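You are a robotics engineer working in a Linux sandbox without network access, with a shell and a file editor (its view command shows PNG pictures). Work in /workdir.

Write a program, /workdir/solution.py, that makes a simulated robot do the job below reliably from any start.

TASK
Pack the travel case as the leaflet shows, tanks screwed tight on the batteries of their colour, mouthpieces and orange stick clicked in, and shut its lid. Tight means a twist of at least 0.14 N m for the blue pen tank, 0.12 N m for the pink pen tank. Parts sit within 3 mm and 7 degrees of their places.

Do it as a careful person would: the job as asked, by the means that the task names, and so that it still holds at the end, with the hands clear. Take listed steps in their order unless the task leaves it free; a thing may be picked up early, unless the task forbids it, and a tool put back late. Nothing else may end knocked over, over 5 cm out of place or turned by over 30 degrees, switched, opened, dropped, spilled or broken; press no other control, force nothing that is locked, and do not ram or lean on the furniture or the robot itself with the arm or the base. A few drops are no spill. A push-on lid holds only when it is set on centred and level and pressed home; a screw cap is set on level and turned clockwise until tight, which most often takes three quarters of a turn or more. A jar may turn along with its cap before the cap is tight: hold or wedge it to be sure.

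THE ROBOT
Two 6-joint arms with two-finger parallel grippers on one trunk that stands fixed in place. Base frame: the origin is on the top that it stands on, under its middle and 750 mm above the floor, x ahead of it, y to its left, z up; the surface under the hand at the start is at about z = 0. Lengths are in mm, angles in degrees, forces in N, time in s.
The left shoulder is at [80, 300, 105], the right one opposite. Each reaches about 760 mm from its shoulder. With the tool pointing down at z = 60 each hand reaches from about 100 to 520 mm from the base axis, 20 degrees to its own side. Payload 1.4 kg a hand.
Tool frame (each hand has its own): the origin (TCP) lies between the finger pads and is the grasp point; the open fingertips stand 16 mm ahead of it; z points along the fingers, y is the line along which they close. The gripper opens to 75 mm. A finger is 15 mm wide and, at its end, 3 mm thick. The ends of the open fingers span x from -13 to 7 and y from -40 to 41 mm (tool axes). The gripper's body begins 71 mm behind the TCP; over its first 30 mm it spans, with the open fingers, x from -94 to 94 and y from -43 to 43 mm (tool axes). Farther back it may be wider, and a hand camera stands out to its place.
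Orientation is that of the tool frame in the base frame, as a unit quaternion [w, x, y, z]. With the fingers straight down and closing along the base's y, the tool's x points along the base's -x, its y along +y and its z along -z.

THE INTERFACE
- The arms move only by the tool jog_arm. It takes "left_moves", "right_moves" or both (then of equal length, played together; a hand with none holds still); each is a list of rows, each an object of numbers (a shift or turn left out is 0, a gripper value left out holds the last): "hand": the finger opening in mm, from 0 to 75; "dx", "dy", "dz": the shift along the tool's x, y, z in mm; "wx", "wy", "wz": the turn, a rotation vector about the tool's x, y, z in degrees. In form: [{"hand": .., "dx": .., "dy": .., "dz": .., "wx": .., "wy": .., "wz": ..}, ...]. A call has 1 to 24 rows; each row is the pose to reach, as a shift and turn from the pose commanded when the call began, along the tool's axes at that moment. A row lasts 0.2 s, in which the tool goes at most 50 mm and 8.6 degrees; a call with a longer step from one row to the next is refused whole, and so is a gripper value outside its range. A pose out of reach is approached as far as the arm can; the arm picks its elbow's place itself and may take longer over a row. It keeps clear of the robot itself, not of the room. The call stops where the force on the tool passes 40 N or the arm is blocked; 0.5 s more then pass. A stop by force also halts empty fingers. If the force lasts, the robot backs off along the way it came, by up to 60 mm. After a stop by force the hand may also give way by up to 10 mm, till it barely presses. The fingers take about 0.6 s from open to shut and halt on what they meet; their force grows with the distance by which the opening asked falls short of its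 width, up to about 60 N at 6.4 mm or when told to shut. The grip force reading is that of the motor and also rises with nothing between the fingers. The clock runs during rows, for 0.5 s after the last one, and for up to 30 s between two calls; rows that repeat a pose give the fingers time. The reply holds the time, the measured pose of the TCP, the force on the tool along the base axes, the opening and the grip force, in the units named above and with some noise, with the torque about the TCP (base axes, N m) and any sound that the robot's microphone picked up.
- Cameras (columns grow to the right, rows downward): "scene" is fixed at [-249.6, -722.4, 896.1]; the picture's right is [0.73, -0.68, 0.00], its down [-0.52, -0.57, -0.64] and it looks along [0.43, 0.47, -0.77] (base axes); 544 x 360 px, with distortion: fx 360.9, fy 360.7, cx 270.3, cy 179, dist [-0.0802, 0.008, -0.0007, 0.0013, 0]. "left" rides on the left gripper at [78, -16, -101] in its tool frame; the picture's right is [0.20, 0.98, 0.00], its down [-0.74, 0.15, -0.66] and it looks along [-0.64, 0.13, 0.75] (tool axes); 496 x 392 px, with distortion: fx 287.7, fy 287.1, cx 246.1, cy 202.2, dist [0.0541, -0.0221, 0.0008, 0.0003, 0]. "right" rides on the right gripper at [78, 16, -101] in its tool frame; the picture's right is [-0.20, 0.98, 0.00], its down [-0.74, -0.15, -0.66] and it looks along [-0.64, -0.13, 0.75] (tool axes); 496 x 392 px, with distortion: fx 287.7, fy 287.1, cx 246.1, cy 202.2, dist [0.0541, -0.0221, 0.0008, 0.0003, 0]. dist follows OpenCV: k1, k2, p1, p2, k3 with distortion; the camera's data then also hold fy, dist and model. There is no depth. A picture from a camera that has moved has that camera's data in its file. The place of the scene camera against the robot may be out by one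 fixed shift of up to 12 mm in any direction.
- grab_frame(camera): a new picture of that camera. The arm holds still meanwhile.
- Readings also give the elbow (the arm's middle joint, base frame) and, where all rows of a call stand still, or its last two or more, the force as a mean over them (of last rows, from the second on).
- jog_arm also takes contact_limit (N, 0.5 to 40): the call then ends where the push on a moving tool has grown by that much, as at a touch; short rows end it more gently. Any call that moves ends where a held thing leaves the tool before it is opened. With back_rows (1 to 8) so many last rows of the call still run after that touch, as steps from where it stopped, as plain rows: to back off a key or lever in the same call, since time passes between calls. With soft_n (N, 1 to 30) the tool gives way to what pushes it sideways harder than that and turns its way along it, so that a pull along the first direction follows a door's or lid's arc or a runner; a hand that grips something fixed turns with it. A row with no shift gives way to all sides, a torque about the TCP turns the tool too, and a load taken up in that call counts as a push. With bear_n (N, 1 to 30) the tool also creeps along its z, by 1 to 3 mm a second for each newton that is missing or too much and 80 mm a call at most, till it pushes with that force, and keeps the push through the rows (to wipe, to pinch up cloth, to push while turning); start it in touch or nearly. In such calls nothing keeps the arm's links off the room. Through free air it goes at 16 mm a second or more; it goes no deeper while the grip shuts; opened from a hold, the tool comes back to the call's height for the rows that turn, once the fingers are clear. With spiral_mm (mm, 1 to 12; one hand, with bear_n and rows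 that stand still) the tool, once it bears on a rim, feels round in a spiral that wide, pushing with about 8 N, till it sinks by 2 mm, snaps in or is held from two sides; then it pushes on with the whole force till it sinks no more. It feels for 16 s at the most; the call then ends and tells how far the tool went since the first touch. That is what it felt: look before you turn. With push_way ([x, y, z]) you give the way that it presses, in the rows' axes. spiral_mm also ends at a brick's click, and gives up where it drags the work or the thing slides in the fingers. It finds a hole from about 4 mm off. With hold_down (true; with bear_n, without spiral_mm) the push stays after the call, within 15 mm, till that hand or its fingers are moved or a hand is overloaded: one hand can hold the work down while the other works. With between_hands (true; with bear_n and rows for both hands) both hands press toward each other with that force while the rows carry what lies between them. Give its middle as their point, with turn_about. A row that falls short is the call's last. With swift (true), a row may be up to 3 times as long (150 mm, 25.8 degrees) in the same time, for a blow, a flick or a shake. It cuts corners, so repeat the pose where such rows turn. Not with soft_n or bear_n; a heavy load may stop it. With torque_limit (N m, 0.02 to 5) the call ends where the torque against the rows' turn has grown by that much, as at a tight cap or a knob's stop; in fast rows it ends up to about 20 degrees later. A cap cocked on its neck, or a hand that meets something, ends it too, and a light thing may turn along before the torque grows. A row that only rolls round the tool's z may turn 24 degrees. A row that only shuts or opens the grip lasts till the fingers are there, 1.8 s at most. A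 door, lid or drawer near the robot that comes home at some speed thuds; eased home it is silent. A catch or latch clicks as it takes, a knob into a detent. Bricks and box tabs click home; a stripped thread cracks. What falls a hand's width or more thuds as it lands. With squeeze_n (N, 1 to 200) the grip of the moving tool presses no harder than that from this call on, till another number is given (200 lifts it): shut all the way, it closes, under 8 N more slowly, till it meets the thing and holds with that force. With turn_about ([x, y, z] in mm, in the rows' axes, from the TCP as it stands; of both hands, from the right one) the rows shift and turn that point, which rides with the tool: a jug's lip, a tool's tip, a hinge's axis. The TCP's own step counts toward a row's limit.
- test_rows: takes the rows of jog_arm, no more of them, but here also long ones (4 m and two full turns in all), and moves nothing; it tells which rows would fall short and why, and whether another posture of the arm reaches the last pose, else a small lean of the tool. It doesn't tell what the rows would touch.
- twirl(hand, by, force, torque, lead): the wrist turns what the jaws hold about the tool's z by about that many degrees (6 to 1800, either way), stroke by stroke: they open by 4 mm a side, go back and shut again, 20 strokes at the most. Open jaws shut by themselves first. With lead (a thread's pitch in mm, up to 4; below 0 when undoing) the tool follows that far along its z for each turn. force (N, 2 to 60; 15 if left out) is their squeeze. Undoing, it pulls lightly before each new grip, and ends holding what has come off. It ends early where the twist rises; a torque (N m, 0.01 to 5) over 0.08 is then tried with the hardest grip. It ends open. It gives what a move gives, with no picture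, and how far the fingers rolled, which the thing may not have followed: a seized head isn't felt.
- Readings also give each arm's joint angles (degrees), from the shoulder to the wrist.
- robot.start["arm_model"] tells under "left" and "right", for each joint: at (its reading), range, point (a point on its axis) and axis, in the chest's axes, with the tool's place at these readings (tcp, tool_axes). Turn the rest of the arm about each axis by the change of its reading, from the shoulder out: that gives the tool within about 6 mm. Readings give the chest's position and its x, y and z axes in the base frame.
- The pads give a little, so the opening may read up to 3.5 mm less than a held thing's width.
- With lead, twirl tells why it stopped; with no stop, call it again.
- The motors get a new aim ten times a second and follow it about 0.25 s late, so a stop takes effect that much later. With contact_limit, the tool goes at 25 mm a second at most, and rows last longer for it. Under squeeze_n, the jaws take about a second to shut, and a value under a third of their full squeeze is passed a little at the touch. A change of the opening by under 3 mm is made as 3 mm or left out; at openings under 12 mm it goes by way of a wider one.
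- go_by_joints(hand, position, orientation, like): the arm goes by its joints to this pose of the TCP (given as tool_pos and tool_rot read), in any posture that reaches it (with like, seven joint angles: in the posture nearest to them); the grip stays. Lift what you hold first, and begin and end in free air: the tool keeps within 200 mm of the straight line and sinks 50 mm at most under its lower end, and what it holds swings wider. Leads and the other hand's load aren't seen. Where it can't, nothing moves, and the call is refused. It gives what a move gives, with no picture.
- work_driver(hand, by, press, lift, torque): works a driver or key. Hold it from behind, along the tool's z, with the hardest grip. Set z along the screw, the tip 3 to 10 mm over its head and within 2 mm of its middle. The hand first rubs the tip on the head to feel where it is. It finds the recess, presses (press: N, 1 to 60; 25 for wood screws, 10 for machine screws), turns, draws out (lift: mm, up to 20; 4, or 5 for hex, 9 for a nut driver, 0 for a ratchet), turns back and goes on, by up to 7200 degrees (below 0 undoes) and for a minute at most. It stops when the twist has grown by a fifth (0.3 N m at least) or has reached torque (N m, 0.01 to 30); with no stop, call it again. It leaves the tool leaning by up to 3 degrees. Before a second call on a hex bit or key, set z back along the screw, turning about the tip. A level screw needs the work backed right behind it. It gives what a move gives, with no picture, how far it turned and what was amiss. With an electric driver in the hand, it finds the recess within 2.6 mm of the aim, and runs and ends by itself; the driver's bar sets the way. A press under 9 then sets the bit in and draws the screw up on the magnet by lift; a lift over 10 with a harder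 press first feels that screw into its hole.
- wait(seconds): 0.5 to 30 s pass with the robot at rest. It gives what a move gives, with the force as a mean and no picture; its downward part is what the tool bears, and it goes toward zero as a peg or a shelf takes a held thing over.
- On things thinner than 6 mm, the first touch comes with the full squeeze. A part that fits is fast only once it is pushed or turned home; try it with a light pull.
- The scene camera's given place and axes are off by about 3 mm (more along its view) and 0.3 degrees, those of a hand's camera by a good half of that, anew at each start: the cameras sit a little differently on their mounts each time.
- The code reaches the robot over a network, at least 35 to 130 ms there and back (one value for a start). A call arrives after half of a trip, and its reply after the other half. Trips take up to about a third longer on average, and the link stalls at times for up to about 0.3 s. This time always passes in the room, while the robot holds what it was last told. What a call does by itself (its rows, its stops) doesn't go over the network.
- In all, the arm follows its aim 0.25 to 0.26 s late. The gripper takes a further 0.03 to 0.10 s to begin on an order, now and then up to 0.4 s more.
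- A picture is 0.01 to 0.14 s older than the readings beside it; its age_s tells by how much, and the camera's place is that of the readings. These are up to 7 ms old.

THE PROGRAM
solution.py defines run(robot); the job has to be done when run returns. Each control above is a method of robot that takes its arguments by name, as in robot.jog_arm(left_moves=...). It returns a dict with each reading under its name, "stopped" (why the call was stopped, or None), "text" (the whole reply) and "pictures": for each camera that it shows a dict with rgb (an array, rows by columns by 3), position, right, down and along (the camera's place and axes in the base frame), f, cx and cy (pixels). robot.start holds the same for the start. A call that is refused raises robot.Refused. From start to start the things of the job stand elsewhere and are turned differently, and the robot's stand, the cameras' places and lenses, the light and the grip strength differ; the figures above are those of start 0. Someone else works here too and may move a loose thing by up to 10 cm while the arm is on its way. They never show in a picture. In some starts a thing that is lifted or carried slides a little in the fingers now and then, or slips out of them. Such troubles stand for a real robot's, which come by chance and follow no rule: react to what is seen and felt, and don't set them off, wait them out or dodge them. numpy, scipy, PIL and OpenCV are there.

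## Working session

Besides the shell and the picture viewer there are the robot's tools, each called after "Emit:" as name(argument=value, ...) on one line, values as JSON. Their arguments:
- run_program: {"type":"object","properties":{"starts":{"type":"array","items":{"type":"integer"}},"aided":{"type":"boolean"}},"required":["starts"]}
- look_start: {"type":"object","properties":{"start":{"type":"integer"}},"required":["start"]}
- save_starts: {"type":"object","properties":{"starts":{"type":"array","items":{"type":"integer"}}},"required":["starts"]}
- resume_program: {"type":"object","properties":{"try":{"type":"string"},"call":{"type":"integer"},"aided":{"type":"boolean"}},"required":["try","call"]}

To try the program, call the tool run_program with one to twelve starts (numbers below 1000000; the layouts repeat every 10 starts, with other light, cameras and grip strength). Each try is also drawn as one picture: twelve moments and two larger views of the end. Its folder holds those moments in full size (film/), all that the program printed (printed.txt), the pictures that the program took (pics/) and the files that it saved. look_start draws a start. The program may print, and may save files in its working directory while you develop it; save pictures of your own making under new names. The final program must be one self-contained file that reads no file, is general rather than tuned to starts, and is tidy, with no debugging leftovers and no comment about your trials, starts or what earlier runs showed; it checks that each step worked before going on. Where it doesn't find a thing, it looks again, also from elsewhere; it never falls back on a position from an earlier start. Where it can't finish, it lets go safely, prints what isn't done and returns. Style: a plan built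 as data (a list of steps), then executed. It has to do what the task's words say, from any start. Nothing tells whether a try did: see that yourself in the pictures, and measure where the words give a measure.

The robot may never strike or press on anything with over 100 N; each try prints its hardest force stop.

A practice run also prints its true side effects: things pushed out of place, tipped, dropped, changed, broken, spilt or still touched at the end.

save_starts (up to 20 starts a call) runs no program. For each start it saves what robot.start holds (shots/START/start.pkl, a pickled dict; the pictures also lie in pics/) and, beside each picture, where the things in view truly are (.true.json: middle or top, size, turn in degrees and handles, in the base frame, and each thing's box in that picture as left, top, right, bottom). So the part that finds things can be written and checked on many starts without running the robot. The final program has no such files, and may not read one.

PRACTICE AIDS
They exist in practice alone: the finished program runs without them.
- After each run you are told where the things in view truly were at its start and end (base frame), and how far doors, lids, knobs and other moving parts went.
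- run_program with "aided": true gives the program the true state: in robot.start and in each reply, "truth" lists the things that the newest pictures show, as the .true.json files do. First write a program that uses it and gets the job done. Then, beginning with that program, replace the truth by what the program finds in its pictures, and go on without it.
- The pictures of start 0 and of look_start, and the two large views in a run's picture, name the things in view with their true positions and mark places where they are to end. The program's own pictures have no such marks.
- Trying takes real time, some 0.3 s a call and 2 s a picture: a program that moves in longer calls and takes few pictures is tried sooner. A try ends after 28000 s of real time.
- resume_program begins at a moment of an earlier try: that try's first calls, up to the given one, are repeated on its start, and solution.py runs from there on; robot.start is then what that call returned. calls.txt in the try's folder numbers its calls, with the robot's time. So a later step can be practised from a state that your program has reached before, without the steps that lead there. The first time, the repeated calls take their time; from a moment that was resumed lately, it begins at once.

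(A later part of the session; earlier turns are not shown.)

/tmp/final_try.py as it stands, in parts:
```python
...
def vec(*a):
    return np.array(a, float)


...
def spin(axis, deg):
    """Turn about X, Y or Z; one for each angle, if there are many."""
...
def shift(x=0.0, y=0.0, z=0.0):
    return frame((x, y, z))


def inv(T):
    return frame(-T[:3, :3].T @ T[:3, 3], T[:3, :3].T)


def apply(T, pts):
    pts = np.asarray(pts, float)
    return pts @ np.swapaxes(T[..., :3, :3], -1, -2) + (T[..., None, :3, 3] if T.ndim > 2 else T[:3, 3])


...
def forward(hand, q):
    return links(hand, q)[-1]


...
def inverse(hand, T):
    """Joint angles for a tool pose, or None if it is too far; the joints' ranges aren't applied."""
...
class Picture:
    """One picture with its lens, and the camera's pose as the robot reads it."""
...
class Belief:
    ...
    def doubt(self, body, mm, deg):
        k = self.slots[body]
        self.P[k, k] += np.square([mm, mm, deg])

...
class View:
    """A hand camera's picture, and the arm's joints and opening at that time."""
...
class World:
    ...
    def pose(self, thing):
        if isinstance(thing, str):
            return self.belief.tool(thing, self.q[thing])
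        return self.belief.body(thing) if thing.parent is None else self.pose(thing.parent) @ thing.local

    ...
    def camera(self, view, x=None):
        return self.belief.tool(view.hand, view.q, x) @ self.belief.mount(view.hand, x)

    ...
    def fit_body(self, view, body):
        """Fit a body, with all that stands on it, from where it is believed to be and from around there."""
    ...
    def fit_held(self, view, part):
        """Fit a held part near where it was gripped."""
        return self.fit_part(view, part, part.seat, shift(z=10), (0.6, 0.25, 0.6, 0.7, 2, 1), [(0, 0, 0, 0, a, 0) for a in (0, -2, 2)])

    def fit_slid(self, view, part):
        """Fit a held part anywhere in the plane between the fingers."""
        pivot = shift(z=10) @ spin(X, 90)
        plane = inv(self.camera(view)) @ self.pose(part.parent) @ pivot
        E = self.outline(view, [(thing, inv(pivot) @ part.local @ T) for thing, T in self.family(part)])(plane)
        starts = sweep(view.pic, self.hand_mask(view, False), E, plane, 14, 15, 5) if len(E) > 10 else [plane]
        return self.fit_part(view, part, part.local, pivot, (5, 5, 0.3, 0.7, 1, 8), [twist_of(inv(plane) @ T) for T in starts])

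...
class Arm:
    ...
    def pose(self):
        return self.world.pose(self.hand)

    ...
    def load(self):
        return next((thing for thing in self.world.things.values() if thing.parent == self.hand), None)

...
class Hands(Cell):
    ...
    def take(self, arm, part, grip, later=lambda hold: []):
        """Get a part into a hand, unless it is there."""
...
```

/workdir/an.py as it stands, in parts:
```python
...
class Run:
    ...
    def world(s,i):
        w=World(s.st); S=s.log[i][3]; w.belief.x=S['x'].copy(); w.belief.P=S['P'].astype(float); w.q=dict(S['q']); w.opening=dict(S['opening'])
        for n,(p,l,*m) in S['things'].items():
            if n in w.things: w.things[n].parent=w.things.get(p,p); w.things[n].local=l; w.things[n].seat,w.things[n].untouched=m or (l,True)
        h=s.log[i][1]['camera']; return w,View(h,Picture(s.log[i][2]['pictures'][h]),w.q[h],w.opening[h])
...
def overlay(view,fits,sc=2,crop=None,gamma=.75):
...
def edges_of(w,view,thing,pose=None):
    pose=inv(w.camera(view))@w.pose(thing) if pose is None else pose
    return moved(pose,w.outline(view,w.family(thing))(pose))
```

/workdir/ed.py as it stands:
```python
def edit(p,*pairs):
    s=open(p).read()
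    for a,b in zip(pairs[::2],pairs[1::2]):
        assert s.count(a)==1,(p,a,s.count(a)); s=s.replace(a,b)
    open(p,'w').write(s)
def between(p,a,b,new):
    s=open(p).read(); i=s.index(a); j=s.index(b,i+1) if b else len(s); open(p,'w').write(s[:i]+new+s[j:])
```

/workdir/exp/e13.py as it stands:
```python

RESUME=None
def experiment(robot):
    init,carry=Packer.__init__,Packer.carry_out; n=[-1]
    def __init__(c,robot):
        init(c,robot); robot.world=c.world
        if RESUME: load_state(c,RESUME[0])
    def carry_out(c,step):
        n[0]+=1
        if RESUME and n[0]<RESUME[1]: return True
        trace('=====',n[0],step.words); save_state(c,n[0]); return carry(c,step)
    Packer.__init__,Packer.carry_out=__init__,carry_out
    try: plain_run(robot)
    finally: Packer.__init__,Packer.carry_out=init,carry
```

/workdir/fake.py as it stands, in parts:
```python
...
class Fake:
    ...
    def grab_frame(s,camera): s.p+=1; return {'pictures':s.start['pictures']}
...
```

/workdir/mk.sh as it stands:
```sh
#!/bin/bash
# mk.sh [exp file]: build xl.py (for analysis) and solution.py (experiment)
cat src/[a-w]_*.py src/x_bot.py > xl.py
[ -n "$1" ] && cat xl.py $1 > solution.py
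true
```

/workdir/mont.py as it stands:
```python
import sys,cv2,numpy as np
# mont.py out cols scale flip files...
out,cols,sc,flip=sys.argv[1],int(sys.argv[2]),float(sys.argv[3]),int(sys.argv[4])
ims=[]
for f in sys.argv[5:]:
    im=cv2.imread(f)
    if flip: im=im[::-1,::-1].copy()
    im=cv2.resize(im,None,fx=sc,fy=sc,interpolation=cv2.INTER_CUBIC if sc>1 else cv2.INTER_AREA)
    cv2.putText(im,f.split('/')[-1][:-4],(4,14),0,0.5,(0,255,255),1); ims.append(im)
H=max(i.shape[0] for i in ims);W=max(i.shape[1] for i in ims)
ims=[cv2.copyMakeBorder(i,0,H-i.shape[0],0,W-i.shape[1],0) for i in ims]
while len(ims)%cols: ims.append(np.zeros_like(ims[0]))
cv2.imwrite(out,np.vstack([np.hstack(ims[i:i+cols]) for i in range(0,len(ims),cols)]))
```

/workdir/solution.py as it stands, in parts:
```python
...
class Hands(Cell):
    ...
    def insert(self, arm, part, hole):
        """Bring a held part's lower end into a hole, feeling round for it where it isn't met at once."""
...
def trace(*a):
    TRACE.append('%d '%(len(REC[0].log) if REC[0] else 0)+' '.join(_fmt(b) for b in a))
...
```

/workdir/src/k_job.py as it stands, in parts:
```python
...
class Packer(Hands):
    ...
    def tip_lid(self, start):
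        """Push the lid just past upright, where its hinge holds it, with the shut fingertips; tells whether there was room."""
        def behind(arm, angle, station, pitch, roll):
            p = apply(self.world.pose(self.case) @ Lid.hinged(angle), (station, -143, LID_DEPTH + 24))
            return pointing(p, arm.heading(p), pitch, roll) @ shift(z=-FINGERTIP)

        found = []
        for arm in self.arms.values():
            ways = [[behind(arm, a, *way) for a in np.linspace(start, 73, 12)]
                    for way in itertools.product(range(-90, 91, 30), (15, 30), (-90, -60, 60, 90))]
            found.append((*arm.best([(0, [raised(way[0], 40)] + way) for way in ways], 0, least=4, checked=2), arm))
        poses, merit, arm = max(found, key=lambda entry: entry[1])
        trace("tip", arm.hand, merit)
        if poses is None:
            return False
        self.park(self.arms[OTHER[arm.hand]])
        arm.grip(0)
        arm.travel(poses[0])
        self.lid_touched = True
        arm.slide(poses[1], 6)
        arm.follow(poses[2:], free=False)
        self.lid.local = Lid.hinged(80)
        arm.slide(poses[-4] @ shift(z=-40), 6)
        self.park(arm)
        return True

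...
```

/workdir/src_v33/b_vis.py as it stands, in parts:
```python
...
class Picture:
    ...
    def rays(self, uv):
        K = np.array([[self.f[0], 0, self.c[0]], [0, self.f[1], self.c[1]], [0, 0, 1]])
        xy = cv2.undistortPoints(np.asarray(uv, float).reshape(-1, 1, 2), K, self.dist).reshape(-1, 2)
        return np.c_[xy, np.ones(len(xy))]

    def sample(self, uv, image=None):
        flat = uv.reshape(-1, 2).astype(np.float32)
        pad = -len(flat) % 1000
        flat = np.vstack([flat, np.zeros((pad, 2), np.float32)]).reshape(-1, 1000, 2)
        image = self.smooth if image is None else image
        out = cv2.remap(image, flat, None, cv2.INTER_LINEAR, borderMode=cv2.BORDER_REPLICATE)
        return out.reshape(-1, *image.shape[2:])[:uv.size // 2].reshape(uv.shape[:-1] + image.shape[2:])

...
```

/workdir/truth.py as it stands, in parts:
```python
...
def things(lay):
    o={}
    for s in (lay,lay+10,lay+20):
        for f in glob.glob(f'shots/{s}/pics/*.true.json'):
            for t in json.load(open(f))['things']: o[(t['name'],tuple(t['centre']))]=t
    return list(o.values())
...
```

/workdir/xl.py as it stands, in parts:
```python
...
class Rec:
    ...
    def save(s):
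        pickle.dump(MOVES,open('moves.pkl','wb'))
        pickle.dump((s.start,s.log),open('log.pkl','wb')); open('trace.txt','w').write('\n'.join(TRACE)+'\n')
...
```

```bash
cd /workdir && sed -n 1,147p src/b_vis.py && sed -n 170,200p src/b_vis.py && grep -n "^class\|^def\|    def " src/c_shapes.py
```

```text
# ---------------------------------------------------------------- pictures and edge fitting

class Picture:
    """One picture with its lens, and the camera's pose as the robot reads it."""

    def __init__(self, data):
        self.rgb = np.asarray(data["rgb"], np.float32)
        self.height, self.width = self.rgb.shape[:2]
        self.f = vec(data["f"], data.get("fy", data["f"]))
        self.c = vec(data["cx"], data["cy"])
        self.dist = np.asarray(data.get("dist", np.zeros(5)), float)
        axes = np.array([data["right"], data["down"], data["along"]], float).T
        self.pose = frame(data["position"], Rotation.from_matrix(axes).as_matrix())
        self.smooth = cv2.GaussianBlur(self.rgb, (0, 0), 0.6)

    def pixels(self, pts):
        """Pixels of points in the camera's frame."""
        depth = np.maximum(pts[..., 2], 1.0)
        x, y = np.clip(pts[..., 0] / depth, -1.4, 1.4), np.clip(pts[..., 1] / depth, -1.4, 1.4)
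        k1, k2, p1, p2, k3 = self.dist
        r2 = np.minimum(x * x + y * y, 1.6)
        k = 1 + r2 * (k1 + r2 * (k2 + r2 * k3))
        return np.stack([x * k + 2 * p1 * x * y + p2 * (r2 + 2 * x * x),
                         y * k + p1 * (r2 + 2 * y * y) + 2 * p2 * x * y], -1) * self.f + self.c

    def rays(self, uv):
        K = np.array([[self.f[0], 0, self.c[0]], [0, self.f[1], self.c[1]], [0, 0, 1]])
        xy = cv2.undistortPoints(np.asarray(uv, float).reshape(-1, 1, 2), K, self.dist).reshape(-1, 2)
        return np.c_[xy, np.ones(len(xy))]

    def sample(self, uv, image=None):
        flat = uv.reshape(-1, 2).astype(np.float32)
        pad = -len(flat) % 1000
        flat = np.vstack([flat, np.zeros((pad, 2), np.float32)]).reshape(-1, 1000, 2)
        image = self.smooth if image is None else image
        out = cv2.remap(image, flat, None, cv2.INTER_LINEAR, borderMode=cv2.BORDER_REPLICATE)
        return out.reshape(-1, *image.shape[2:])[:uv.size // 2].reshape(uv.shape[:-1] + image.shape[2:])

    def frames(self, pts):
        """Which points of the camera's frame lie inside the picture."""
        uv = self.pixels(pts)
        return (pts[..., 2] > 20) & (uv > 3).all(-1) & (uv[..., 0] < self.width - 4) & (uv[..., 1] < self.height - 4)

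    def dark(self):
        grey = self.smooth.mean(2)
        return grey < 0.45 * np.percentile(grey, 95)

    def silhouette(self, bodies):
        """A mask of convex bodies, each given by points in the camera's frame."""
        mask = np.zeros((self.height, self.width), np.float32)
        for pts in bodies:
            cv2.fillConvexPoly(mask, cv2.convexHull(np.rint(self.pixels(pts)).astype(np.int32)), 1)
        return mask


def edges(points, along, outward, change, slack=0.0):
    """Edge samples as rows: point, direction, the way out of the shape, the colour's change on that way, slack in pixels."""
    points = np.atleast_2d(points)
    return np.hstack([points] + [np.broadcast_to(a, points.shape) for a in (along, outward, change)] + [0 * points[:, :1] + slack])


def straight_edge(a, b, outward, change, step=2.5, trim=1.0, slack=0.0):
    a, b = np.asarray(a, float), np.asarray(b, float)
    length = np.linalg.norm(b - a)
    s = np.linspace(trim, length - trim, max(2, round(length / step)))
    return edges(a + np.outer(s, (b - a) / length), (b - a) / length, outward, change, slack)


def round_edge(centre, radius, change, count=24):
    a = np.arange(count) * 2 * np.pi / count
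    out = np.c_[np.cos(a), np.sin(a), 0 * a]
    return edges(np.asarray(centre) + radius * out, np.cross(Z, out), out, change)


def moved(T, E):
    R = T[:3, :3].T
    return np.hstack([apply(T, E[:, :3]), E[:, 3:6] @ R, E[:, 6:9] @ R, E[:, 9:]])


def edge_normals(pic, E):
    """Pixels of edge samples in the camera's frame, and their outward normals in the picture."""
    uv = pic.pixels(E[:, :3])
    t = pic.pixels(E[:, :3] + 0.1 * E[:, 3:6]) - uv
    n = np.c_[-t[:, 1], t[:, 0]] / (np.linalg.norm(t, axis=1, keepdims=True) + 1e-12)
    side = np.sum((pic.pixels(E[:, :3] + 0.1 * E[:, 6:9]) - uv) * n, 1)
    return uv, n * np.where(side < 0, -1.0, 1.0)[:, None]


def edge_response(pic, uv, n, change, reach):
    """For each sample, how well the picture shows its change of colour at each half pixel along the normal."""
    s = np.arange(-reach - 1, reach + 1.01, 0.5)
    across, along = uv[:, None] + n[:, None] * s[None, :, None], n[:, None, ::-1] * vec(1, -1)
    colours = sum(pic.sample(across + k * along) for k in (-1.2, 0, 1.2)) / 3
    step = colours[:, 4:] - colours[:, :-4]
    size = np.linalg.norm(change, axis=1)
    known = size > 0
    way = change / np.maximum(size, 1e-9)[:, None]
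    slope = np.where(known[:, None], np.einsum("nkc,nc->nk", step, way), np.linalg.norm(step, axis=2))
    light = np.maximum(colours[:, 4:], colours[:, :-4]).max(2) + 15
    return s[2:-2], slope, slope / light


def find_edges(pic, E, reach, least=0.04):
    """The picture's edge points that match edge samples given in the camera's frame."""
    uv, n = edge_normals(pic, E)
    s, slope, contrast = edge_response(pic, uv, n, E[:, 9:12], reach)
    peak = (slope[:, 1:-1] >= slope[:, :-2]) & (slope[:, 1:-1] > slope[:, 2:]) & (contrast[:, 1:-1] > least)
    merit = peak * np.sqrt(np.clip(contrast[:, 1:-1], 0, 0.5)) * np.exp(-0.5 * (s[1:-1] / (0.7 * reach)) ** 2)
    k, rows = merit.argmax(1) + 1, np.arange(len(E))
    a, b, c = slope[rows, k - 1], slope[rows, k], slope[rows, k + 1]
    found = merit.max(1) > 0
    offset = s[k] + 0.25 * np.clip((a - c) / np.minimum(a - 2 * b + c, -1e-6), -1, 1)
    return uv + n * offset[:, None], n, found * np.clip(contrast[rows, k] / 0.25, 0, 1)


class Fit:
    """A body's pose in the camera's frame, what the picture tells of it (in the body's axes), and the share of edges met."""

    def __init__(self, pose, info, share, count):
        self.pose, self.info, self.share, self.count = pose, info, share, count


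def fit_pose(pic, outline, start, prior_info, prior=None, reaches=(8, 5, 3, 2, 2)):
    """Move a body from start till its outline(pose) lies on the picture's edges, held near prior by prior_info."""
    pose, prior = start, start if prior is None else prior
    info, share, count = np.zeros((6, 6)), 0.0, 0
    nudges = [twist(0.01 * e) for e in np.eye(6)]
    for reach in reaches:
        E = outline(pose)
        if len(E) < 6:
            return Fit(pose, np.zeros((6, 6)), 0.0, 0)
        target, n, weight = find_edges(pic, moved(pose, E), reach)
        for scale in (0.5 * reach, 0.35 * reach, 0.25 * reach):
            uv = pic.pixels(apply(pose, E[:, :3]))
            J = np.array([np.sum((pic.pixels(apply(pose @ D, E[:, :3])) - uv) * n, 1) / 0.01 for D in nudges]).T
            miss = np.sum((target - uv) * n, 1)
            w = weight / (1 + (miss / (scale + 2 * E[:, 12])) ** 2) ** 2 / (EDGE_NOISE + E[:, 12] / 2) ** 2
            info = J.T @ (J * w[:, None])
            pull = prior_info @ twist_of(inv(prior) @ pose)
            pose = pose @ twist(np.linalg.solve(info + prior_info, J.T @ (w * miss) - pull))
        met = (weight > 0) & (np.abs(miss) < 0.8 + E[:, 12])
        share, count = float(met.mean()), int(met.sum())
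    return Fit(pose, info, share, count)


def loose(*sigmas):
    return np.diag(1.0 / np.square(np.asarray(sigmas, float)))


EDGE_NOISE = 0.7
5:class Solid:
8:    def __init__(self, corners, planes=None):
14:    def at(self, T):
18:    def gap(self, pts):
22:    def hides(self, pts, eye, grow):
31:def box(x, y, z):
35:def drum(z0, z1, r0, r1):
40:def unhidden(E, eye, solids, grow):
50:class Round:
53:    def __init__(self, sections, spots, lines=(), bore=None):
65:    def outline(self, eye):
69:        def ring(r, z):
92:def slab_outline(eye, half_x, half_y, z0, z1, change, bevel=0.0, step=1.5):
111:def rim_edges(corners, z, change, step=2.5):
118:def oblong(x, y, half_x, half_y):
122:class Block:
125:    def __init__(self, boxes, spots, slot=None):
130:    def outline(self, eye):
143:def finger_solids(opening):
146:        def corners(*pts):
154:def finger_edges(opening, eye):
157:        def side(a, b, outward, step, trim):
```

```bash
cd /workdir && grep -l "\.rays(" *.py | tr '\n' ' '; cat > /tmp/e2.py <<'EOF'
import sys; sys.path.insert(0,'/workdir')
from ed import *
between('src/b_vis.py','    def rays(self, uv):','    def sample(self','')
edit('src/k_job.py','''        poses, merit, arm = max(found, key=lambda entry: entry[1])
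        trace("tip", arm.hand, merit)
''','''        poses, _, arm = max(found, key=lambda entry: entry[1])
        trace("tip", arm.hand, _)
''')
EOF
python3 /tmp/e2.py; python3 final.py; cp solution.py final_v35.py; python3 -c "import ast;ast.parse(open('solution.py').read())"; cat verify.py
```

```text
fing.py unused in outline {'eye'}
undefined set() lines 2118 longest 140
from sets import *
import sys
rows={}
for n,s,r in runs(int(sys.argv[1])):
    last={}; case=None
    lid=int([l for l in open(r.d+'/trace.txt') if 'shut the lid' in l and '=====' in l][0].split()[0])
    for i,e in enumerate(r.log[:lid]):
        T=e[2].get('truth',[]) if e[0]=='grab_frame' else []
        for t in T:
            if t['name']=='travel case': case=shift(*t['centre'][:2])@spin(Z,t['yaw'])
        for t in T:
            if case is None or 'centre' not in t: continue
            p=apply(inv(case),vec(*t['centre']))
            if abs(p[0])<110 and abs(p[1])<78 and p[2]<34 and 'travel' not in t['name']:
                key=t['name']+(' %d'%round((p[0]+88)/32) if 'coil' in t['name'] else ' %d'%(p[1]<-39) if 'mouth' in t['name'] else '')
                last[key]=(*p,t.get('tilt',0),(t['yaw']-yaw_of(case)+180)%360-180)
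    for k,v in last.items(): rows.setdefault(k,[]).append(v)
for k,v in sorted(rows.items()):
    v=np.array(v); print('%-24s n=%d'%(k,len(v)),' '.join('%s %6.1f..%6.1f'%(a,c.min(),c.max()) for a,c in zip(('x','y','z','tilt','yaw'),v.T)))
```

Emit:
run_program(starts=[83,87])

```text
start 83: the program ran to its end; ended at 1244 s after 844 calls; force stops 0; side effects: none; picture: runs/036_start83/film.png
truly, at the start (base frame, mm): travel case middle [201.0, -232.0, 11.0], turned -89.0 degrees; blue pen battery middle [231.0, 102.0, 41.0], turned -100.0 degrees; pink pen battery middle [222.0, 52.0, 41.0], turned -100.0 degrees; white wall plug middle [199.0, -19.0, 27.0], turned 170.0 degrees; short car plug middle [164.0, -499.0, 21.0], turned 180.0 degrees; tobacco refill middle [262.0, -523.0, 27.0], turned -90.0 degrees; brass pen coil middle [214.0, -431.0, 18.0], turned -90.0 degrees; menthol refill middle [263.0, -431.0, 27.0], turned -90.0 degrees; brass pen coil middle [213.0, -477.0, 18.0], turned -90.0 degrees; vanilla refill middle [262.0, -477.0, 27.0], turned -90.0 degrees; brass pen coil middle [213.0, -523.0, 18.0], turned -90.0 degrees; cherry refill middle [262.0, -569.0, 27.0], turned -90.0 degrees; brass pen coil middle [213.0, -569.0, 18.0], turned -90.0 degrees; blue pen tank middle [176.0, 61.0, 31.0], turned -100.0 degrees; pink pen tank middle [185.0, 110.0, 31.0], turned -100.0 degrees; orange charging stick middle [125.0, -6.0, 29.0], turned 170.0 degrees
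truly, at the end (base frame, mm): travel case middle [201.0, -232.0, 11.0], turned -89.0 degrees; white wall plug middle [218.0, -155.0, 23.0], turned -47.0 degrees; orange charging stick middle [219.0, -187.0, 23.0], turned 30.0 degrees; blue staff t-shirt middle [234.0, 350.0, 41.0], its own corners (two of the hem, then the upper outer ends) [[232.0, 481.0, 4.0], [257.0, 331.0, 2.0], [127.0, 446.0, 1.0], [298.0, 434.0, 1.0]], the middle of its top edge [208.0, 220.0, 7.0], 13% lying open; travel case lid middle [201.0, -232.0, 48.0], turned to -0.0 degrees (shut 0.0, open 112.0); refill holder middle [214.0, -500.0, 7.0], turned -90.0 degrees; travel case leaflet middle [451.0, 146.0, 133.0], turned -88.0 degrees; green towel middle [513.0, -532.0, 22.0], its own corners [[531.0, -416.0, 1.0], [486.0, -510.0, 1.0], [531.0, -682.0, 1.0], [633.0, -566.0, 1.0]], 22% lying open; pen parts holder middle [174.0, 41.0, 10.0], turned -100.0 degrees
truly, parts that move: travel case lid turns from 0 (shut) to 112 (open) degrees: 112 at the start, -0 to 112 on the way, -0 at the end
The case is packed and shut.

start 87: the program ran to its end; ended at 1378 s after 1022 calls; force stops 0; side effects: none; picture: runs/036_start87/film.png
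truly, at the start (base frame, mm): travel case middle [201.0, -70.0, 11.0], turned 86.0 degrees; blue pen battery middle [182.0, -415.0, 41.0], turned 88.0 degrees; pink pen battery middle [184.0, -365.0, 41.0], turned 88.0 degrees; white wall plug middle [197.0, -290.0, 27.0], turned -2.0 degrees; short car plug middle [272.0, 196.0, 21.0], turned 3.0 degrees; tobacco refill middle [173.0, 214.0, 27.0], turned 93.0 degrees; brass pen coil middle [227.0, 125.0, 18.0], turned 93.0 degrees; menthol refill middle [178.0, 122.0, 27.0], turned 93.0 degrees; brass pen coil middle [225.0, 171.0, 18.0], turned 93.0 degrees; vanilla refill middle [176.0, 168.0, 27.0], turned 93.0 degrees; brass pen coil middle [222.0, 217.0, 18.0], turned 93.0 degrees; cherry refill middle [171.0, 260.0, 27.0], turned 93.0 degrees; brass pen coil middle [220.0, 263.0, 18.0], turned 93.0 degrees; blue pen tank middle [231.0, -366.0, 31.0], turned 88.0 degrees; black mouthpiece middle [277.0, -418.0, 24.0], turned 88.0 degrees; pink pen tank middle [229.0, -416.0, 31.0], turned 88.0 degrees
truly, at the end (base frame, mm): travel case middle [201.0, -70.0, 11.0], turned 86.0 degrees; pen parts holder middle [230.0, -346.0, 10.0], turned 88.0 degrees; refill holder middle [223.0, 194.0, 7.0], turned 93.0 degrees; travel case lid middle [202.0, -70.0, 48.0], turned to -0.0 degrees (shut 0.0, open 112.0); blue staff t-shirt middle [166.0, -650.0, 41.0], its own corners (two of the hem, then the upper outer ends) [[168.0, -781.0, 4.0], [143.0, -631.0, 2.0], [273.0, -746.0, 1.0], [102.0, -734.0, 1.0]], the middle of its top edge [192.0, -520.0, 7.0], 13% lying open; travel case leaflet middle [-139.0, -375.0, 133.0], turned 93.0 degrees
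truly, parts that move: travel case lid turns from 0 (shut) to 112 (open) degrees: 112 at the start, -0 to 112 on the way, -0 at the end
Trouble while trying to pack the pink pen: the pink battery doesn't go into its pocket.
Trouble while trying to pack the pink pen: the case isn't where it was.
The case is packed and shut.
```

```bash
cd /workdir && sed -n 5,141p src/c_shapes.py; cat an.py | head -40
```

```text
class Solid:
    """A convex body, kept as its corners and its bounding planes."""

    def __init__(self, corners, planes=None):
        self.corners = np.asarray(corners, float)
        if planes is None:
            planes = np.unique(ConvexHull(self.corners).equations.round(5), axis=0)
        self.planes = planes

    def at(self, T):
        normals = self.planes[:, :3] @ T[:3, :3].T
        return Solid(apply(T, self.corners), np.c_[normals, self.planes[:, 3] - normals @ T[:3, 3]])

    def gap(self, pts):
        """A lower bound of the distance to each point; below zero inside."""
        return (pts @ self.planes[:, :3].T + self.planes[:, 3]).max(-1)

    def hides(self, pts, eye, grow):
        near = pts @ self.planes[:, :3].T + self.planes[:, 3] - grow
        far = self.planes[:, :3] @ eye + self.planes[:, 3] - grow
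        cut = near / np.where(np.abs(near - far) < 1e-9, 1e-9, near - far)
        enter = np.where(near > 0, cut, 0).max(1)
        leave = np.where(far > 0, cut, 1).min(1)
        return (enter < leave) & ~((near > 0) & (far > 0)).any(1)


def box(x, y, z):
    return Solid([(a, b, c) for a in x for b in y for c in z])


def drum(z0, z1, r0, r1):
    a = np.arange(12) * np.pi / 6
    return Solid(np.vstack([np.c_[r * np.cos(a), r * np.sin(a), 0 * a + z] for r, z in ((r0, z0), (r1, z1))]))


def unhidden(E, eye, solids, grow):
    for solid in solids:
        E = E[~solid.hides(E[:, :3], eye, grow)]
    return E


NO_EDGES = np.zeros((0, 13))
ANY, LIGHTER = vec(0, 0, 0), vec(1, 1, 1)


class Round:
    """A turned part along its z: sections (z0, z1, r0, r1, change at its outline), lines round it, and a bore on top."""

    def __init__(self, sections, spots, lines=(), bore=None):
        self.sections, self.spots, self.lines, self.bore = sections, spots, lines, bore
        self.length, self.thickness = sections[-1][1], 2 * max(s[2] for s in sections)
        self.solids = [drum(*s[:4]) for s in sections]
        profile = [(0, 0, None)]
        for z0, z1, r0, r1, change in sections:
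            profile += [(r0, z0, change)] * (abs(r0 - profile[-1][0]) > 0.5) + [(r1, z1, change)]
        profile.append((0, self.length, None))
        normals = [unit((b[1] - a[1], a[0] - b[0])) for a, b in zip(profile, profile[1:])]
        self.corners = [(r, z, change, m, n) for (r, z, change), m, n in zip(profile[1:], normals, normals[1:])
                        if change is not None and m[0] * n[1] - m[1] * n[0] > 0.05]

    def outline(self, eye):
        far, way = max(math.hypot(eye[0], eye[1]), 1e-6), math.atan2(eye[1], eye[0])
        found, step = [NO_EDGES], 1.2 * np.linalg.norm(eye) / far

        def ring(r, z):
            E = round_edge(z * Z, r, ANY, round(12 + 3.5 * r))
            return E, np.c_[E[:, 6:9] @ eye - r, np.full(len(E), eye[2] - z)]

        for z0, z1, r0, r1, change in self.sections:
            tangent = (r0 + (r1 - r0) / (z1 - z0) * (eye[2] - z0)) / far
            if change is not None and abs(tangent) < 0.95 and z1 - z0 > 1.5 * step:
                for a in (way - math.acos(tangent), way + math.acos(tangent)):
                    out = vec(math.cos(a), math.sin(a), 0)
                    found.append(straight_edge(r0 * out + z0 * Z, r1 * out + z1 * Z, out, change, step, step / 2, 1.0))
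        for r, z, change, m, n in self.corners:
            E, sight = ring(r, z)
            E[:, 6:9], E[:, 9:12] = E[:, 6:9] * (m + n)[0] + Z * (m + n)[1], change
            found.append(E[(sight @ m > 0) != (sight @ n > 0)])
        for z, r, change in self.lines:
            E, sight = ring(r, z)
            E[:, 6:9], E[:, 9:12] = Z, change
            found.append(E[sight[:, 0] > 0.3 * np.linalg.norm(sight, axis=1)])
        if self.bore and eye[2] > self.length:
            found.append(round_edge(self.length * Z, self.bore, ANY, 14))
        return unhidden(np.vstack(found), eye, self.solids, -0.25)


def slab_outline(eye, half_x, half_y, z0, z1, change, bevel=0.0, step=1.5):
    """The edges of an upright box that stand against what lies behind it."""
    half, middle = vec(half_x, half_y, (z1 - z0) / 2), Z * (z0 + z1) / 2
    found = [NO_EDGES]
    for k in range(3):
        i, j = (k + 1) % 3, (k + 2) % 3
        for a in (-1, 1):
            for b in (-1, 1):
                if (a * (eye - middle)[i] > half[i]) == (b * (eye - middle)[j] > half[j]):
                    continue
                along, corner = np.eye(3)[k], np.eye(3)[i] * a + np.eye(3)[j] * b
                centre = middle + corner * (half - bevel)
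                out = unit(np.cross(along, eye - centre))
                out = out if out @ corner > 0 else -out
                run = along * (half[k] - bevel)
                found.append(straight_edge(centre + out * bevel - run, centre + out * bevel + run, out, change, step))
    return np.vstack(found)


def rim_edges(corners, z, change, step=2.5):
    """The sides of a flat outline whose corners run counter-clockwise."""
    pts = [vec(x, y, z) for x, y in corners]
    return np.vstack([straight_edge(a, b, np.cross(unit(b - a), Z), change, step)
                      for a, b in zip(pts, pts[1:] + pts[:1]) if np.linalg.norm(b - a) > 2.4])


def oblong(x, y, half_x, half_y):
    return [(x - half_x, y - half_y), (x + half_x, y - half_y), (x + half_x, y + half_y), (x - half_x, y + half_y)]


class Block:
    """A square part along its z: boxes (half x, half y, z0, z1, bevel, change at its outline), and a slot on top."""

    def __init__(self, boxes, spots, slot=None):
        self.boxes, self.spots, self.slot = boxes, spots, slot
        self.length, self.thickness = boxes[-1][3], 2 * max(b[1] for b in boxes)
        self.solids = [box((-x, x), (-y, y), (z0, z1)) for x, y, z0, z1, _, _ in boxes]

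    def outline(self, eye):
        found = [NO_EDGES]
        for i, (x, y, z0, z1, bevel, change) in enumerate(self.boxes):
            if change is not None:
                E = slab_outline(eye, x, y, z0, z1, change, bevel)
                found.append(unhidden(E, eye, self.solids[:i] + self.solids[i + 1:], 0.3))
        if self.slot and eye[2] > self.length:
            found.append(rim_edges(oblong(0, 0, *self.slot), self.length, LIGHTER, 1.2))
        return np.vstack(found)


# ---------------------------------------------------------------- the hand as its own camera sees it
from ld import *
class Run:
    def __init__(s,n,start=None):
        s.d=glob.glob(f'runs/{int(n):03d}_*'+('' if start is None else f'start{start}'))[0]; s.st,s.log=pickle.load(open(s.d+'/log.pkl','rb'))
        s.pics=[i for i,e in enumerate(s.log) if e[0]=='grab_frame' and e[1]['camera']!='scene']
    def world(s,i):
        w=World(s.st); S=s.log[i][3]; w.belief.x=S['x'].copy(); w.belief.P=S['P'].astype(float); w.q=dict(S['q']); w.opening=dict(S['opening'])
        for n,(p,l,*m) in S['things'].items():
            if n in w.things: w.things[n].parent=w.things.get(p,p); w.things[n].local=l; w.things[n].seat,w.things[n].untouched=m or (l,True)
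        h=s.log[i][1]['camera']; return w,View(h,Picture(s.log[i][2]['pictures'][h]),w.q[h],w.opening[h])
    def rgb(s,i): return s.log[i][2]['pictures'][s.log[i][1]['camera']]['rgb']
def overlay(view,fits,sc=2,crop=None,gamma=.75):
    "fits: list of camera-frame edge arrays; green = matched, red = not"
    im=cv2.resize((255*(view.pic.rgb/255)**gamma).astype(np.uint8),None,fx=sc,fy=sc,interpolation=cv2.INTER_CUBIC)
    for E in fits:
        if not len(E): continue
        uv=view.pic.pixels(E[:,:3]); t,n,w=find_edges(view.pic,E,2); ok=(w>0)&(np.abs(np.sum((t-uv)*n,1))<.8)
        for p,o in zip(uv,ok):
            x,y=np.rint((p+.5)*sc-.5).astype(int); im[max(y,0):y+1+(sc>2),max(x,0):x+1+(sc>2)]=(0,255,0) if o else (255,0,0)
    if crop: im=im[crop[1]*sc:crop[3]*sc,crop[0]*sc:crop[2]*sc]
    return im
def edges_of(w,view,thing,pose=None):
    pose=inv(w.camera(view))@w.pose(thing) if pose is None else pose
    return moved(pose,w.outline(view,w.family(thing))(pose))
```

```bash
cd /workdir; ls runs/036_start87/ ; ls runs/036_start87/pics | wc -l; sed -n '430,436p' runs/036_start87/calls.txt | cut -c1-200; ./mk.sh exp/e13.py
```

```text
calls.txt
film
film.png
pics
printed.txt
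solution.py
454
430 646.1 s jog_arm
431 646.8 s jog_arm
432 647.6 s jog_arm
433 647.6 s grab_frame
434 648.7 s jog_arm
435 648.8 s grab_frame
436 650.7 s jog_arm
```

Emit:
run_program(starts=[87], aided=true)

```text
start 87: the program ran to its end; ended at 1205 s after 885 calls; force stops 0; side effects: none; picture: runs/037_start87/film.png
truly, at the start (base frame, mm): travel case middle [201.0, -70.0, 11.0], turned 86.0 degrees; blue pen battery middle [182.0, -415.0, 41.0], turned 88.0 degrees; pink pen battery middle [184.0, -365.0, 41.0], turned 88.0 degrees; white wall plug middle [197.0, -290.0, 27.0], turned -2.0 degrees; short car plug middle [272.0, 196.0, 21.0], turned 3.0 degrees; tobacco refill middle [173.0, 214.0, 27.0], turned 93.0 degrees; brass pen coil middle [227.0, 125.0, 18.0], turned 93.0 degrees; menthol refill middle [178.0, 122.0, 27.0], turned 93.0 degrees; brass pen coil middle [225.0, 171.0, 18.0], turned 93.0 degrees; vanilla refill middle [176.0, 168.0, 27.0], turned 93.0 degrees; brass pen coil middle [222.0, 217.0, 18.0], turned 93.0 degrees; cherry refill middle [171.0, 260.0, 27.0], turned 93.0 degrees; brass pen coil middle [220.0, 263.0, 18.0], turned 93.0 degrees; blue pen tank middle [231.0, -366.0, 31.0], turned 88.0 degrees; black mouthpiece middle [277.0, -418.0, 24.0], turned 88.0 degrees; pink pen tank middle [229.0, -416.0, 31.0], turned 88.0 degrees
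truly, at the end (base frame, mm): travel case middle [201.0, -70.0, 11.0], turned 86.0 degrees; pen parts holder middle [230.0, -346.0, 10.0], turned 88.0 degrees; refill holder middle [223.0, 194.0, 7.0], turned 93.0 degrees; travel case lid middle [201.0, -70.0, 48.0], turned to -0.0 degrees (shut 0.0, open 112.0); blue staff t-shirt middle [166.0, -650.0, 41.0], its own corners (two of the hem, then the upper outer ends) [[168.0, -781.0, 4.0], [143.0, -631.0, 2.0], [273.0, -746.0, 1.0], [102.0, -734.0, 1.0]], the middle of its top edge [192.0, -520.0, 7.0], 13% lying open; travel case leaflet middle [-139.0, -375.0, 133.0], turned 93.0 degrees
truly, parts that move: travel case lid turns from 0 (shut) to 112 (open) degrees: 112 at the start, -0 to 112 on the way, -0 at the end
The case is packed and shut.
```

```bash
cd /workdir && ls runs/036_start87/pics | head -4; python3 - <<'EOF'
import json,glob
L=[l.split() for l in open('runs/036_start87/calls.txt') if 'grab_frame' in l]
F=sorted(glob.glob('runs/036_start87/pics/*.json'))[3:]
print(len(L),len(F))
for l,f in zip(L,F):
    if 625<float(l[1])<830:
        d=json.load(open(f)); print(l[0],l[1],f.split('/')[-1][:-5],[round(a) for a in d['position']],end=' | ')
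EOF
```

```text
000_left.json
000_left.png
000_right.json
000_right.png
224 224
409 625.7 384_right [190, -312, 145] | 411 627.5 386_right [192, -313, 119] | 420 636.1 391_right [190, -313, 118] | 422 638.1 393_right [190, -314, 137] | 433 647.6 395_right [99, -312, 241] | 435 648.8 397_right [100, -310, 233] | 446 658.9 415_right [117, -400, 242] | 448 660.7 417_right [117, -399, 214] | 459 670.5 423_right [118, -398, 216] | 461 672.4 425_right [116, -398, 243] | 472 682.2 428_right [245, -111, 352] | 474 684.0 430_left [229, 102, 419] | 485 693.9 432_left [228, 88, 408] | 487 695.7 434_left [228, 70, 389] | 498 705.6 444_left [230, 72, 390] | 509 723.4 447_left [206, -29, 149] | 511 726.6 449_left [207, -32, 129] | 514 735.1 454_left [207, -31, 118] | 516 740.3 456_left [206, -29, 124] | 519 749.2 465_left [207, -28, 115] | 521 754.2 467_left [209, -21, 112] | 525 764.0 478_left [209, -26, 109] | 527 766.3 480_left [211, -29, 116] | 537 775.8 492_left [210, -29, 108] | 539 777.6 494_left [210, -28, 109] | 550 795.8 505_left [210, -27, 107] | 552 798.7 507_left [211, -27, 109] | 555 807.3 518_left [211, -25, 105] | 557 812.4 520_left [212, -22, 105] | 560 820.4 532_left [211, -21, 102] | 562 824.9 534_left [211, -22, 105] | 
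```

```bash
cd /workdir && P=runs/036_start87/pics; python3 mont.py v/m.png 3 0.9 0 $P/444_left.png $P/447_left.png $P/449_left.png $P/454_left.png $P/478_left.png $P/534_left.png; ls $P | awk -F_ '$1>534 && $1<640' | grep png | tr '\n' ' '
```

```text
545_left.png 556_right.png 558_right.png 562_right.png 564_right.png 567_left.png 569_left.png 573_left.png 575_left.png 586_left.png 588_left.png 599_right.png 601_right.png 604_right.png 607_right.png 610_left.png 612_left.png 616_left.png 618_left.png 627_left.png 633_left.png 637_right.png 639_right.png 
```

View /workdir/v/m.png

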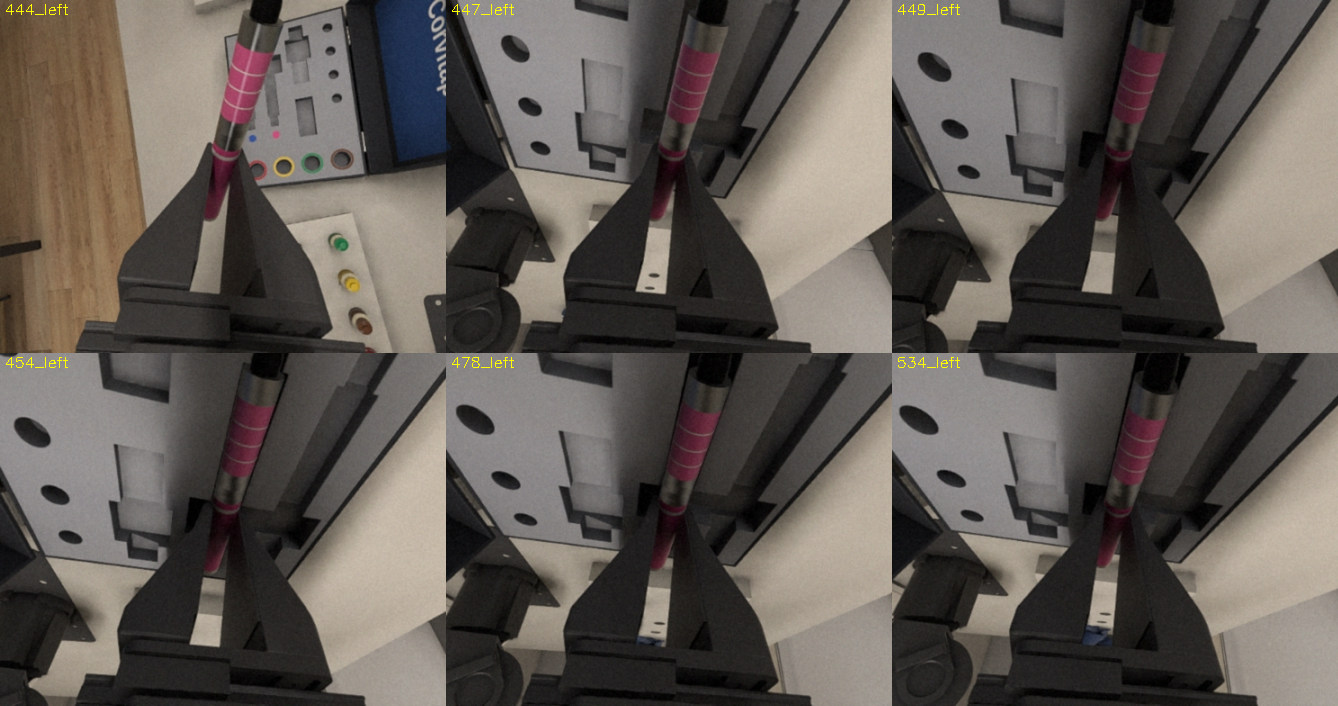

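```bash
cd /workdir && cat > exp/e17.py <<'EOF'

def experiment(robot):
    for cam in ('left',):
        r=robot.grab_frame(camera=cam); T=r['truth']
        c=[t for t in T if t['name']=='travel case'][0]; case=shift(*c['centre'][:2])@spin(Z,c['yaw'])
        for t in T:
            if 'pink' in t['name'] or 'mouth' in t['name']: print(t['name'],apply(inv(case),vec(*t['centre'])),t.get('tilt'),t['yaw']-c['yaw'])
EOF
./mk.sh exp/e17.py; awk '/===== 9/,/===== 11/' runs/037_start87/trace.txt | cut -c1-170 | grep -v sight
```

```text
391 ===== 9 pack the pink pen
394 part pink battery 0.93 135 [-0.09 0.21 -0.01 -0.09 -0.05 0.00]
396 part pink battery 0.92 157 [-0.18 0.28 -0.01 0.00 0.17 0.00]
399 grip pink battery 12.90
402 load pink battery 0.90 106 [0.23 -0.06 0.34 -0.03 -0.05 0.01] [0.30 -0.01 107.31] [-0.32 -0.03 -57.30]
402 meet 103.39 39.23 145
404 load pink battery 0.88 103 [0.28 0.04 0.18 0.05 -0.30 -0.01] [-0.09 -0.04 107.16] [-0.06 0.05 -57.30]
407 offered 0.90 178 [-0.39 0.25 0.33 0.72 -0.13 -0.00]
410 offered 0.88 164 [-0.91 -1.24 -0.85 0.59 -0.34 0.10]
412 offered 0.82 142 [0.27 -0.23 -0.07 0.43 -0.40 0.00]
421 grip pink battery 12.70
426 load pink battery 0.83 126 [-0.50 -0.08 -0.23 0.01 0.61 -0.10] [-47.25 -0.00 17.97] [56.66 -0.10 -8.55]
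429 load pink battery 0.92 144 [-0.87 -0.10 0.07 0.02 -0.22 0.11] [-47.73 -0.19 17.59] [56.78 0.11 -7.72]
431 load pink battery 0.75 116 [-0.87 -0.33 0.11 0.07 -0.18 0.27] [-47.73 -0.56 17.67] [56.77 0.27 -7.77]
436 ready
437 at [[0.75 1.13 0.49] [0.75 1.05 0.88]] [1.70 -3.80 2.70]
437 at [[0.75 1.13 0.49] [0.75 1.05 0.88]] [1.70 -3.80 2.70]
438 load pink battery 0.91 60 [-0.83 -0.02 -0.07 0.01 -0.14 0.13] [-47.69 -0.13 17.52] [56.77 0.14 -7.81]
438 at [[1.24 0.12 0.39] [1.24 0.53 1.08]] [1.70 -3.80 2.70]
438 at [[1.24 0.12 0.39] [1.24 0.53 1.08]] [1.70 -3.80 2.70]
444 placed pink battery 0.93 88 [1.84 0.48 1.19 0.00 -0.81 0.27]
444 ===== 10 pack the blue pen
447 part blue battery 0.88 128 [0.18 0.23 -0.01 -0.10 0.12 0.00]
449 part blue battery 0.92 156 [0.35 0.21 -0.01 -0.07 0.07 0.00]
451 grip blue battery 12.90
454 load blue battery 0.86 102 [-0.09 0.08 0.16 -0.01 0.18 -0.00] [0.76 0.10 107.07] [-0.52 -0.01 -57.30]
454 meet 148.93 36.74 124
456 load blue battery 0.82 95 [0.08 0.02 -0.07 0.26 -0.02 -0.00] [0.59 -0.42 106.84] [-0.32 0.26 -57.30]
459 offered 0.92 192 [2.20 -1.28 -1.26 0.08 -0.02 0.14]
461 offered 0.94 187 [-0.66 0.43 0.57 -0.18 -0.10 -0.04]
463 offered 0.89 162 [-0.21 0.36 0.46 0.03 0.11 -0.02]
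472 grip blue battery 12.70
477 load blue battery 0.92 129 [-0.81 -0.11 -0.03 0.02 -0.01 0.01] [-45.71 -0.13 23.71] [55.12 0.01 -15.67]
480 load blue battery 0.94 133 [-1.26 -0.09 0.32 0.03 -0.75 0.16] [-46.34 -0.23 23.48] [55.31 0.17 -14.95]
482 load blue battery 0.88 125 [-1.19 -0.27 0.39 0.07 -0.59 0.26] [-46.22 -0.49 23.68] [55.27 0.27 -15.11]
488 ready
489 at [[0.55 -1.28 0.42] [0.55 -0.55 0.00]] [-0.80 0.30 0.30]
489 at [[0.55 -1.28 0.42] [0.55 -0.55 0.00]] [-0.80 0.30 0.30]
490 load blue battery 0.91 51 [-0.89 -0.08 0.13 0.02 -0.24 0.07] [-45.85 -0.14 23.69] [55.18 0.07 -15.45]
490 at [[-0.07 -0.34 0.57] [-0.07 0.46 0.92]] [-0.80 0.30 0.30]
490 at [[-0.07 -0.34 0.57] [-0.07 0.46 0.92]] [-0.80 0.30 0.30]
496 placed blue battery 0.79 93 [0.46 -0.17 2.18 0.00 -1.33 -1.27]
496 ===== 11 pack the car plug
```

Emit:
resume_program(try="036_start87", call=514, aided=true)

```text
start 87: the program ran to its end; ended at 735 s after 1 calls; force stops 0; side effects: pen pink is still touched; picture: runs/038_start87/film.png
truly, at the start (base frame, mm): travel case middle [201.0, -70.0, 11.0], turned 86.0 degrees; blue pen battery middle [182.0, -415.0, 41.0], turned 88.0 degrees; pink pen battery middle [184.0, -365.0, 41.0], turned 88.0 degrees; white wall plug middle [197.0, -290.0, 27.0], turned -2.0 degrees; short car plug middle [272.0, 196.0, 21.0], turned 3.0 degrees; tobacco refill middle [173.0, 214.0, 27.0], turned 93.0 degrees; brass pen coil middle [227.0, 125.0, 18.0], turned 93.0 degrees; menthol refill middle [178.0, 122.0, 27.0], turned 93.0 degrees; brass pen coil middle [225.0, 171.0, 18.0], turned 93.0 degrees; vanilla refill middle [176.0, 168.0, 27.0], turned 93.0 degrees; brass pen coil middle [222.0, 217.0, 18.0], turned 93.0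 degrees; cherry refill middle [171.0, 260.0, 27.0], turned 93.0 degrees; brass pen coil middle [220.0, 263.0, 18.0], turned 93.0 degrees; blue pen tank middle [231.0, -366.0, 31.0], turned 88.0 degrees; black mouthpiece middle [277.0, -418.0, 24.0], turned 88.0 degrees; pink pen tank middle [229.0, -416.0, 31.0], turned 88.0 degrees
truly, at the end (base frame, mm): travel case middle [201.0, -70.0, 11.0], turned 86.0 degrees; blue pen battery middle [182.0, -414.0, 41.0], turned 143.0 degrees; pink pen battery middle [285.0, 356.0, 353.0], turned 78.0 degrees; white wall plug middle [197.0, -290.0, 27.0], turned -2.0 degrees; short car plug middle [272.0, 196.0, 21.0], turned 3.0 degrees; tobacco refill middle [173.0, 214.0, 27.0], turned 93.0 degrees; brass pen coil middle [227.0, 125.0, 18.0], turned 93.0 degrees; menthol refill middle [178.0, 122.0, 27.0], turned 93.0 degrees; brass pen coil middle [225.0, 171.0, 18.0], turned 93.0 degrees; vanilla refill middle [176.0, 168.0, 27.0], turned 93.0 degrees; brass pen coil middle [222.0, 217.0, 18.0], turned 93.0 degrees; cherry refill middle [171.0, 260.0, 27.0], turned 93.0 degrees; brass pen coil middle [220.0, 263.0, 18.0], turned 93.0 degrees; blue pen tank middle [182.0, -414.0, 97.0], turned -167.0 degrees; black mouthpiece middle [182.0, -414.0, 123.0], turned 98.0 degrees; pink pen tank middle [247.0, 345.0, 314.0], turned -32.0 degrees
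pink pen battery [430.82 -54.08 353.  ] 135 -8.0
black mouthpiece [-344.49   -5.04  123.  ] 1 12.0
pink pen tank [417.2  -16.94 314.  ] 135 -118.0
```

```bash
cd /workdir && cat > t.py <<'EOF'
from an import *
import json
from PIL import Image
R=Run(37,87); w0,v0=R.world(430)
hold=w0.things['pink battery'].local
for n in (447,449,454,456,465,478,534):
    w,_=R.world(430)
    d=json.load(open(f'runs/036_start87/pics/{n}_left.json')); d['rgb']=np.array(Image.open(f'runs/036_start87/pics/{n}_left.png').convert('RGB')); pic=Picture(d)
    if n==447: rel=inv(w.camera(v0))@v0.pic.pose; mount=inv(forward('left',v0.q))@v0.pic.pose
    q=inverse('left',pic.pose@inv(mount)); w.q['left']=q; v=View('left',pic,q,12.7); case=w.things['case']; pen=w.things['pink battery']
    w.belief.doubt(case,3,1); f=w.fit_body(v,case); f.take(); f=w.fit_body(v,case); f.take()
    g=w.fit_slid(v,pen); h=w.fit_held(v,pen); out=[]
    for k in (g,h):
        T=inv(w.pose(case))@w.pose('left')@k.local; out+=['%.2f %d'%(k.share,k.count),apply(T,(0,0,0))-vec(-99.75,-23,19.7),apply(T,(0,0,129))-vec(29.25,-23,19.7)]
    print(n,'%.2f %d'%(f.share,f.count),*out,g.local[:3,3])
    if n in (449,454): pen.local=g.local; Image.fromarray(overlay(v,[edges_of(w,v,case),edges_of(w,v,pen)],2,(130,0,400,270),.6)).save(f'v/o{n}.png')
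EOF
python3 t.py; python3 mont.py v/m.png 2 1 0 v/o449.png v/o454.png
```

```text
447 0.99 235 0.94 146 [ 0.33  1.57 33.67] [ 0.27  0.2  30.02] 0.93 143 [ 0.53  1.48 33.38] [ 0.49  0.31 30.68] [-49.36  -0.24  17.03]
449 1.00 224 0.72 112 [-0.92  0.07 10.13] [-0.93 -0.92  9.  ] 0.70 106 [-0.41 -0.08  9.43] [-0.42 -0.7  10.61] [-49.39  -0.7   17.14]
454 0.98 237 0.70 87 [ 2.2  -1.39 -0.3 ] [1.98 0.43 6.87] 0.67 87 [ 2.12 -1.08 -0.09] [1.96 0.23 6.17] [-46.78   0.97  18.1 ]
456 1.00 227 0.75 115 [-0.66  1.3  10.88] [-0.76  0.06  6.09] 0.65 91 [1.96 0.98 9.69] [ 1.93  1.85 12.17] [-49.15  -0.69  17.54]
465 1.00 241 0.71 90 [ 7.05 -0.23 -1.03] [ 5.75  2.7  16.95] 0.26 12 [1.65 0.59 1.78] [ 1.52  0.01 -3.99] [-40.67   0.7   19.37]
478 0.92 229 0.66 90 [-4.99  2.48  8.39] [-5.09 -0.64  4.34] 0.38 25 [-4.87  3.37 10.08] [-5.82 -2.43 -4.43] [-46.16   0.05  20.84]
534 0.92 232 0.80 71 [-7.81  2.4  10.15] [-8.35 -1.18 -1.01] 0.63 27 [-4.08  3.66 13.8 ] [ -6.81  -3.56 -11.55] [-48.68  -0.24  22.42]
```

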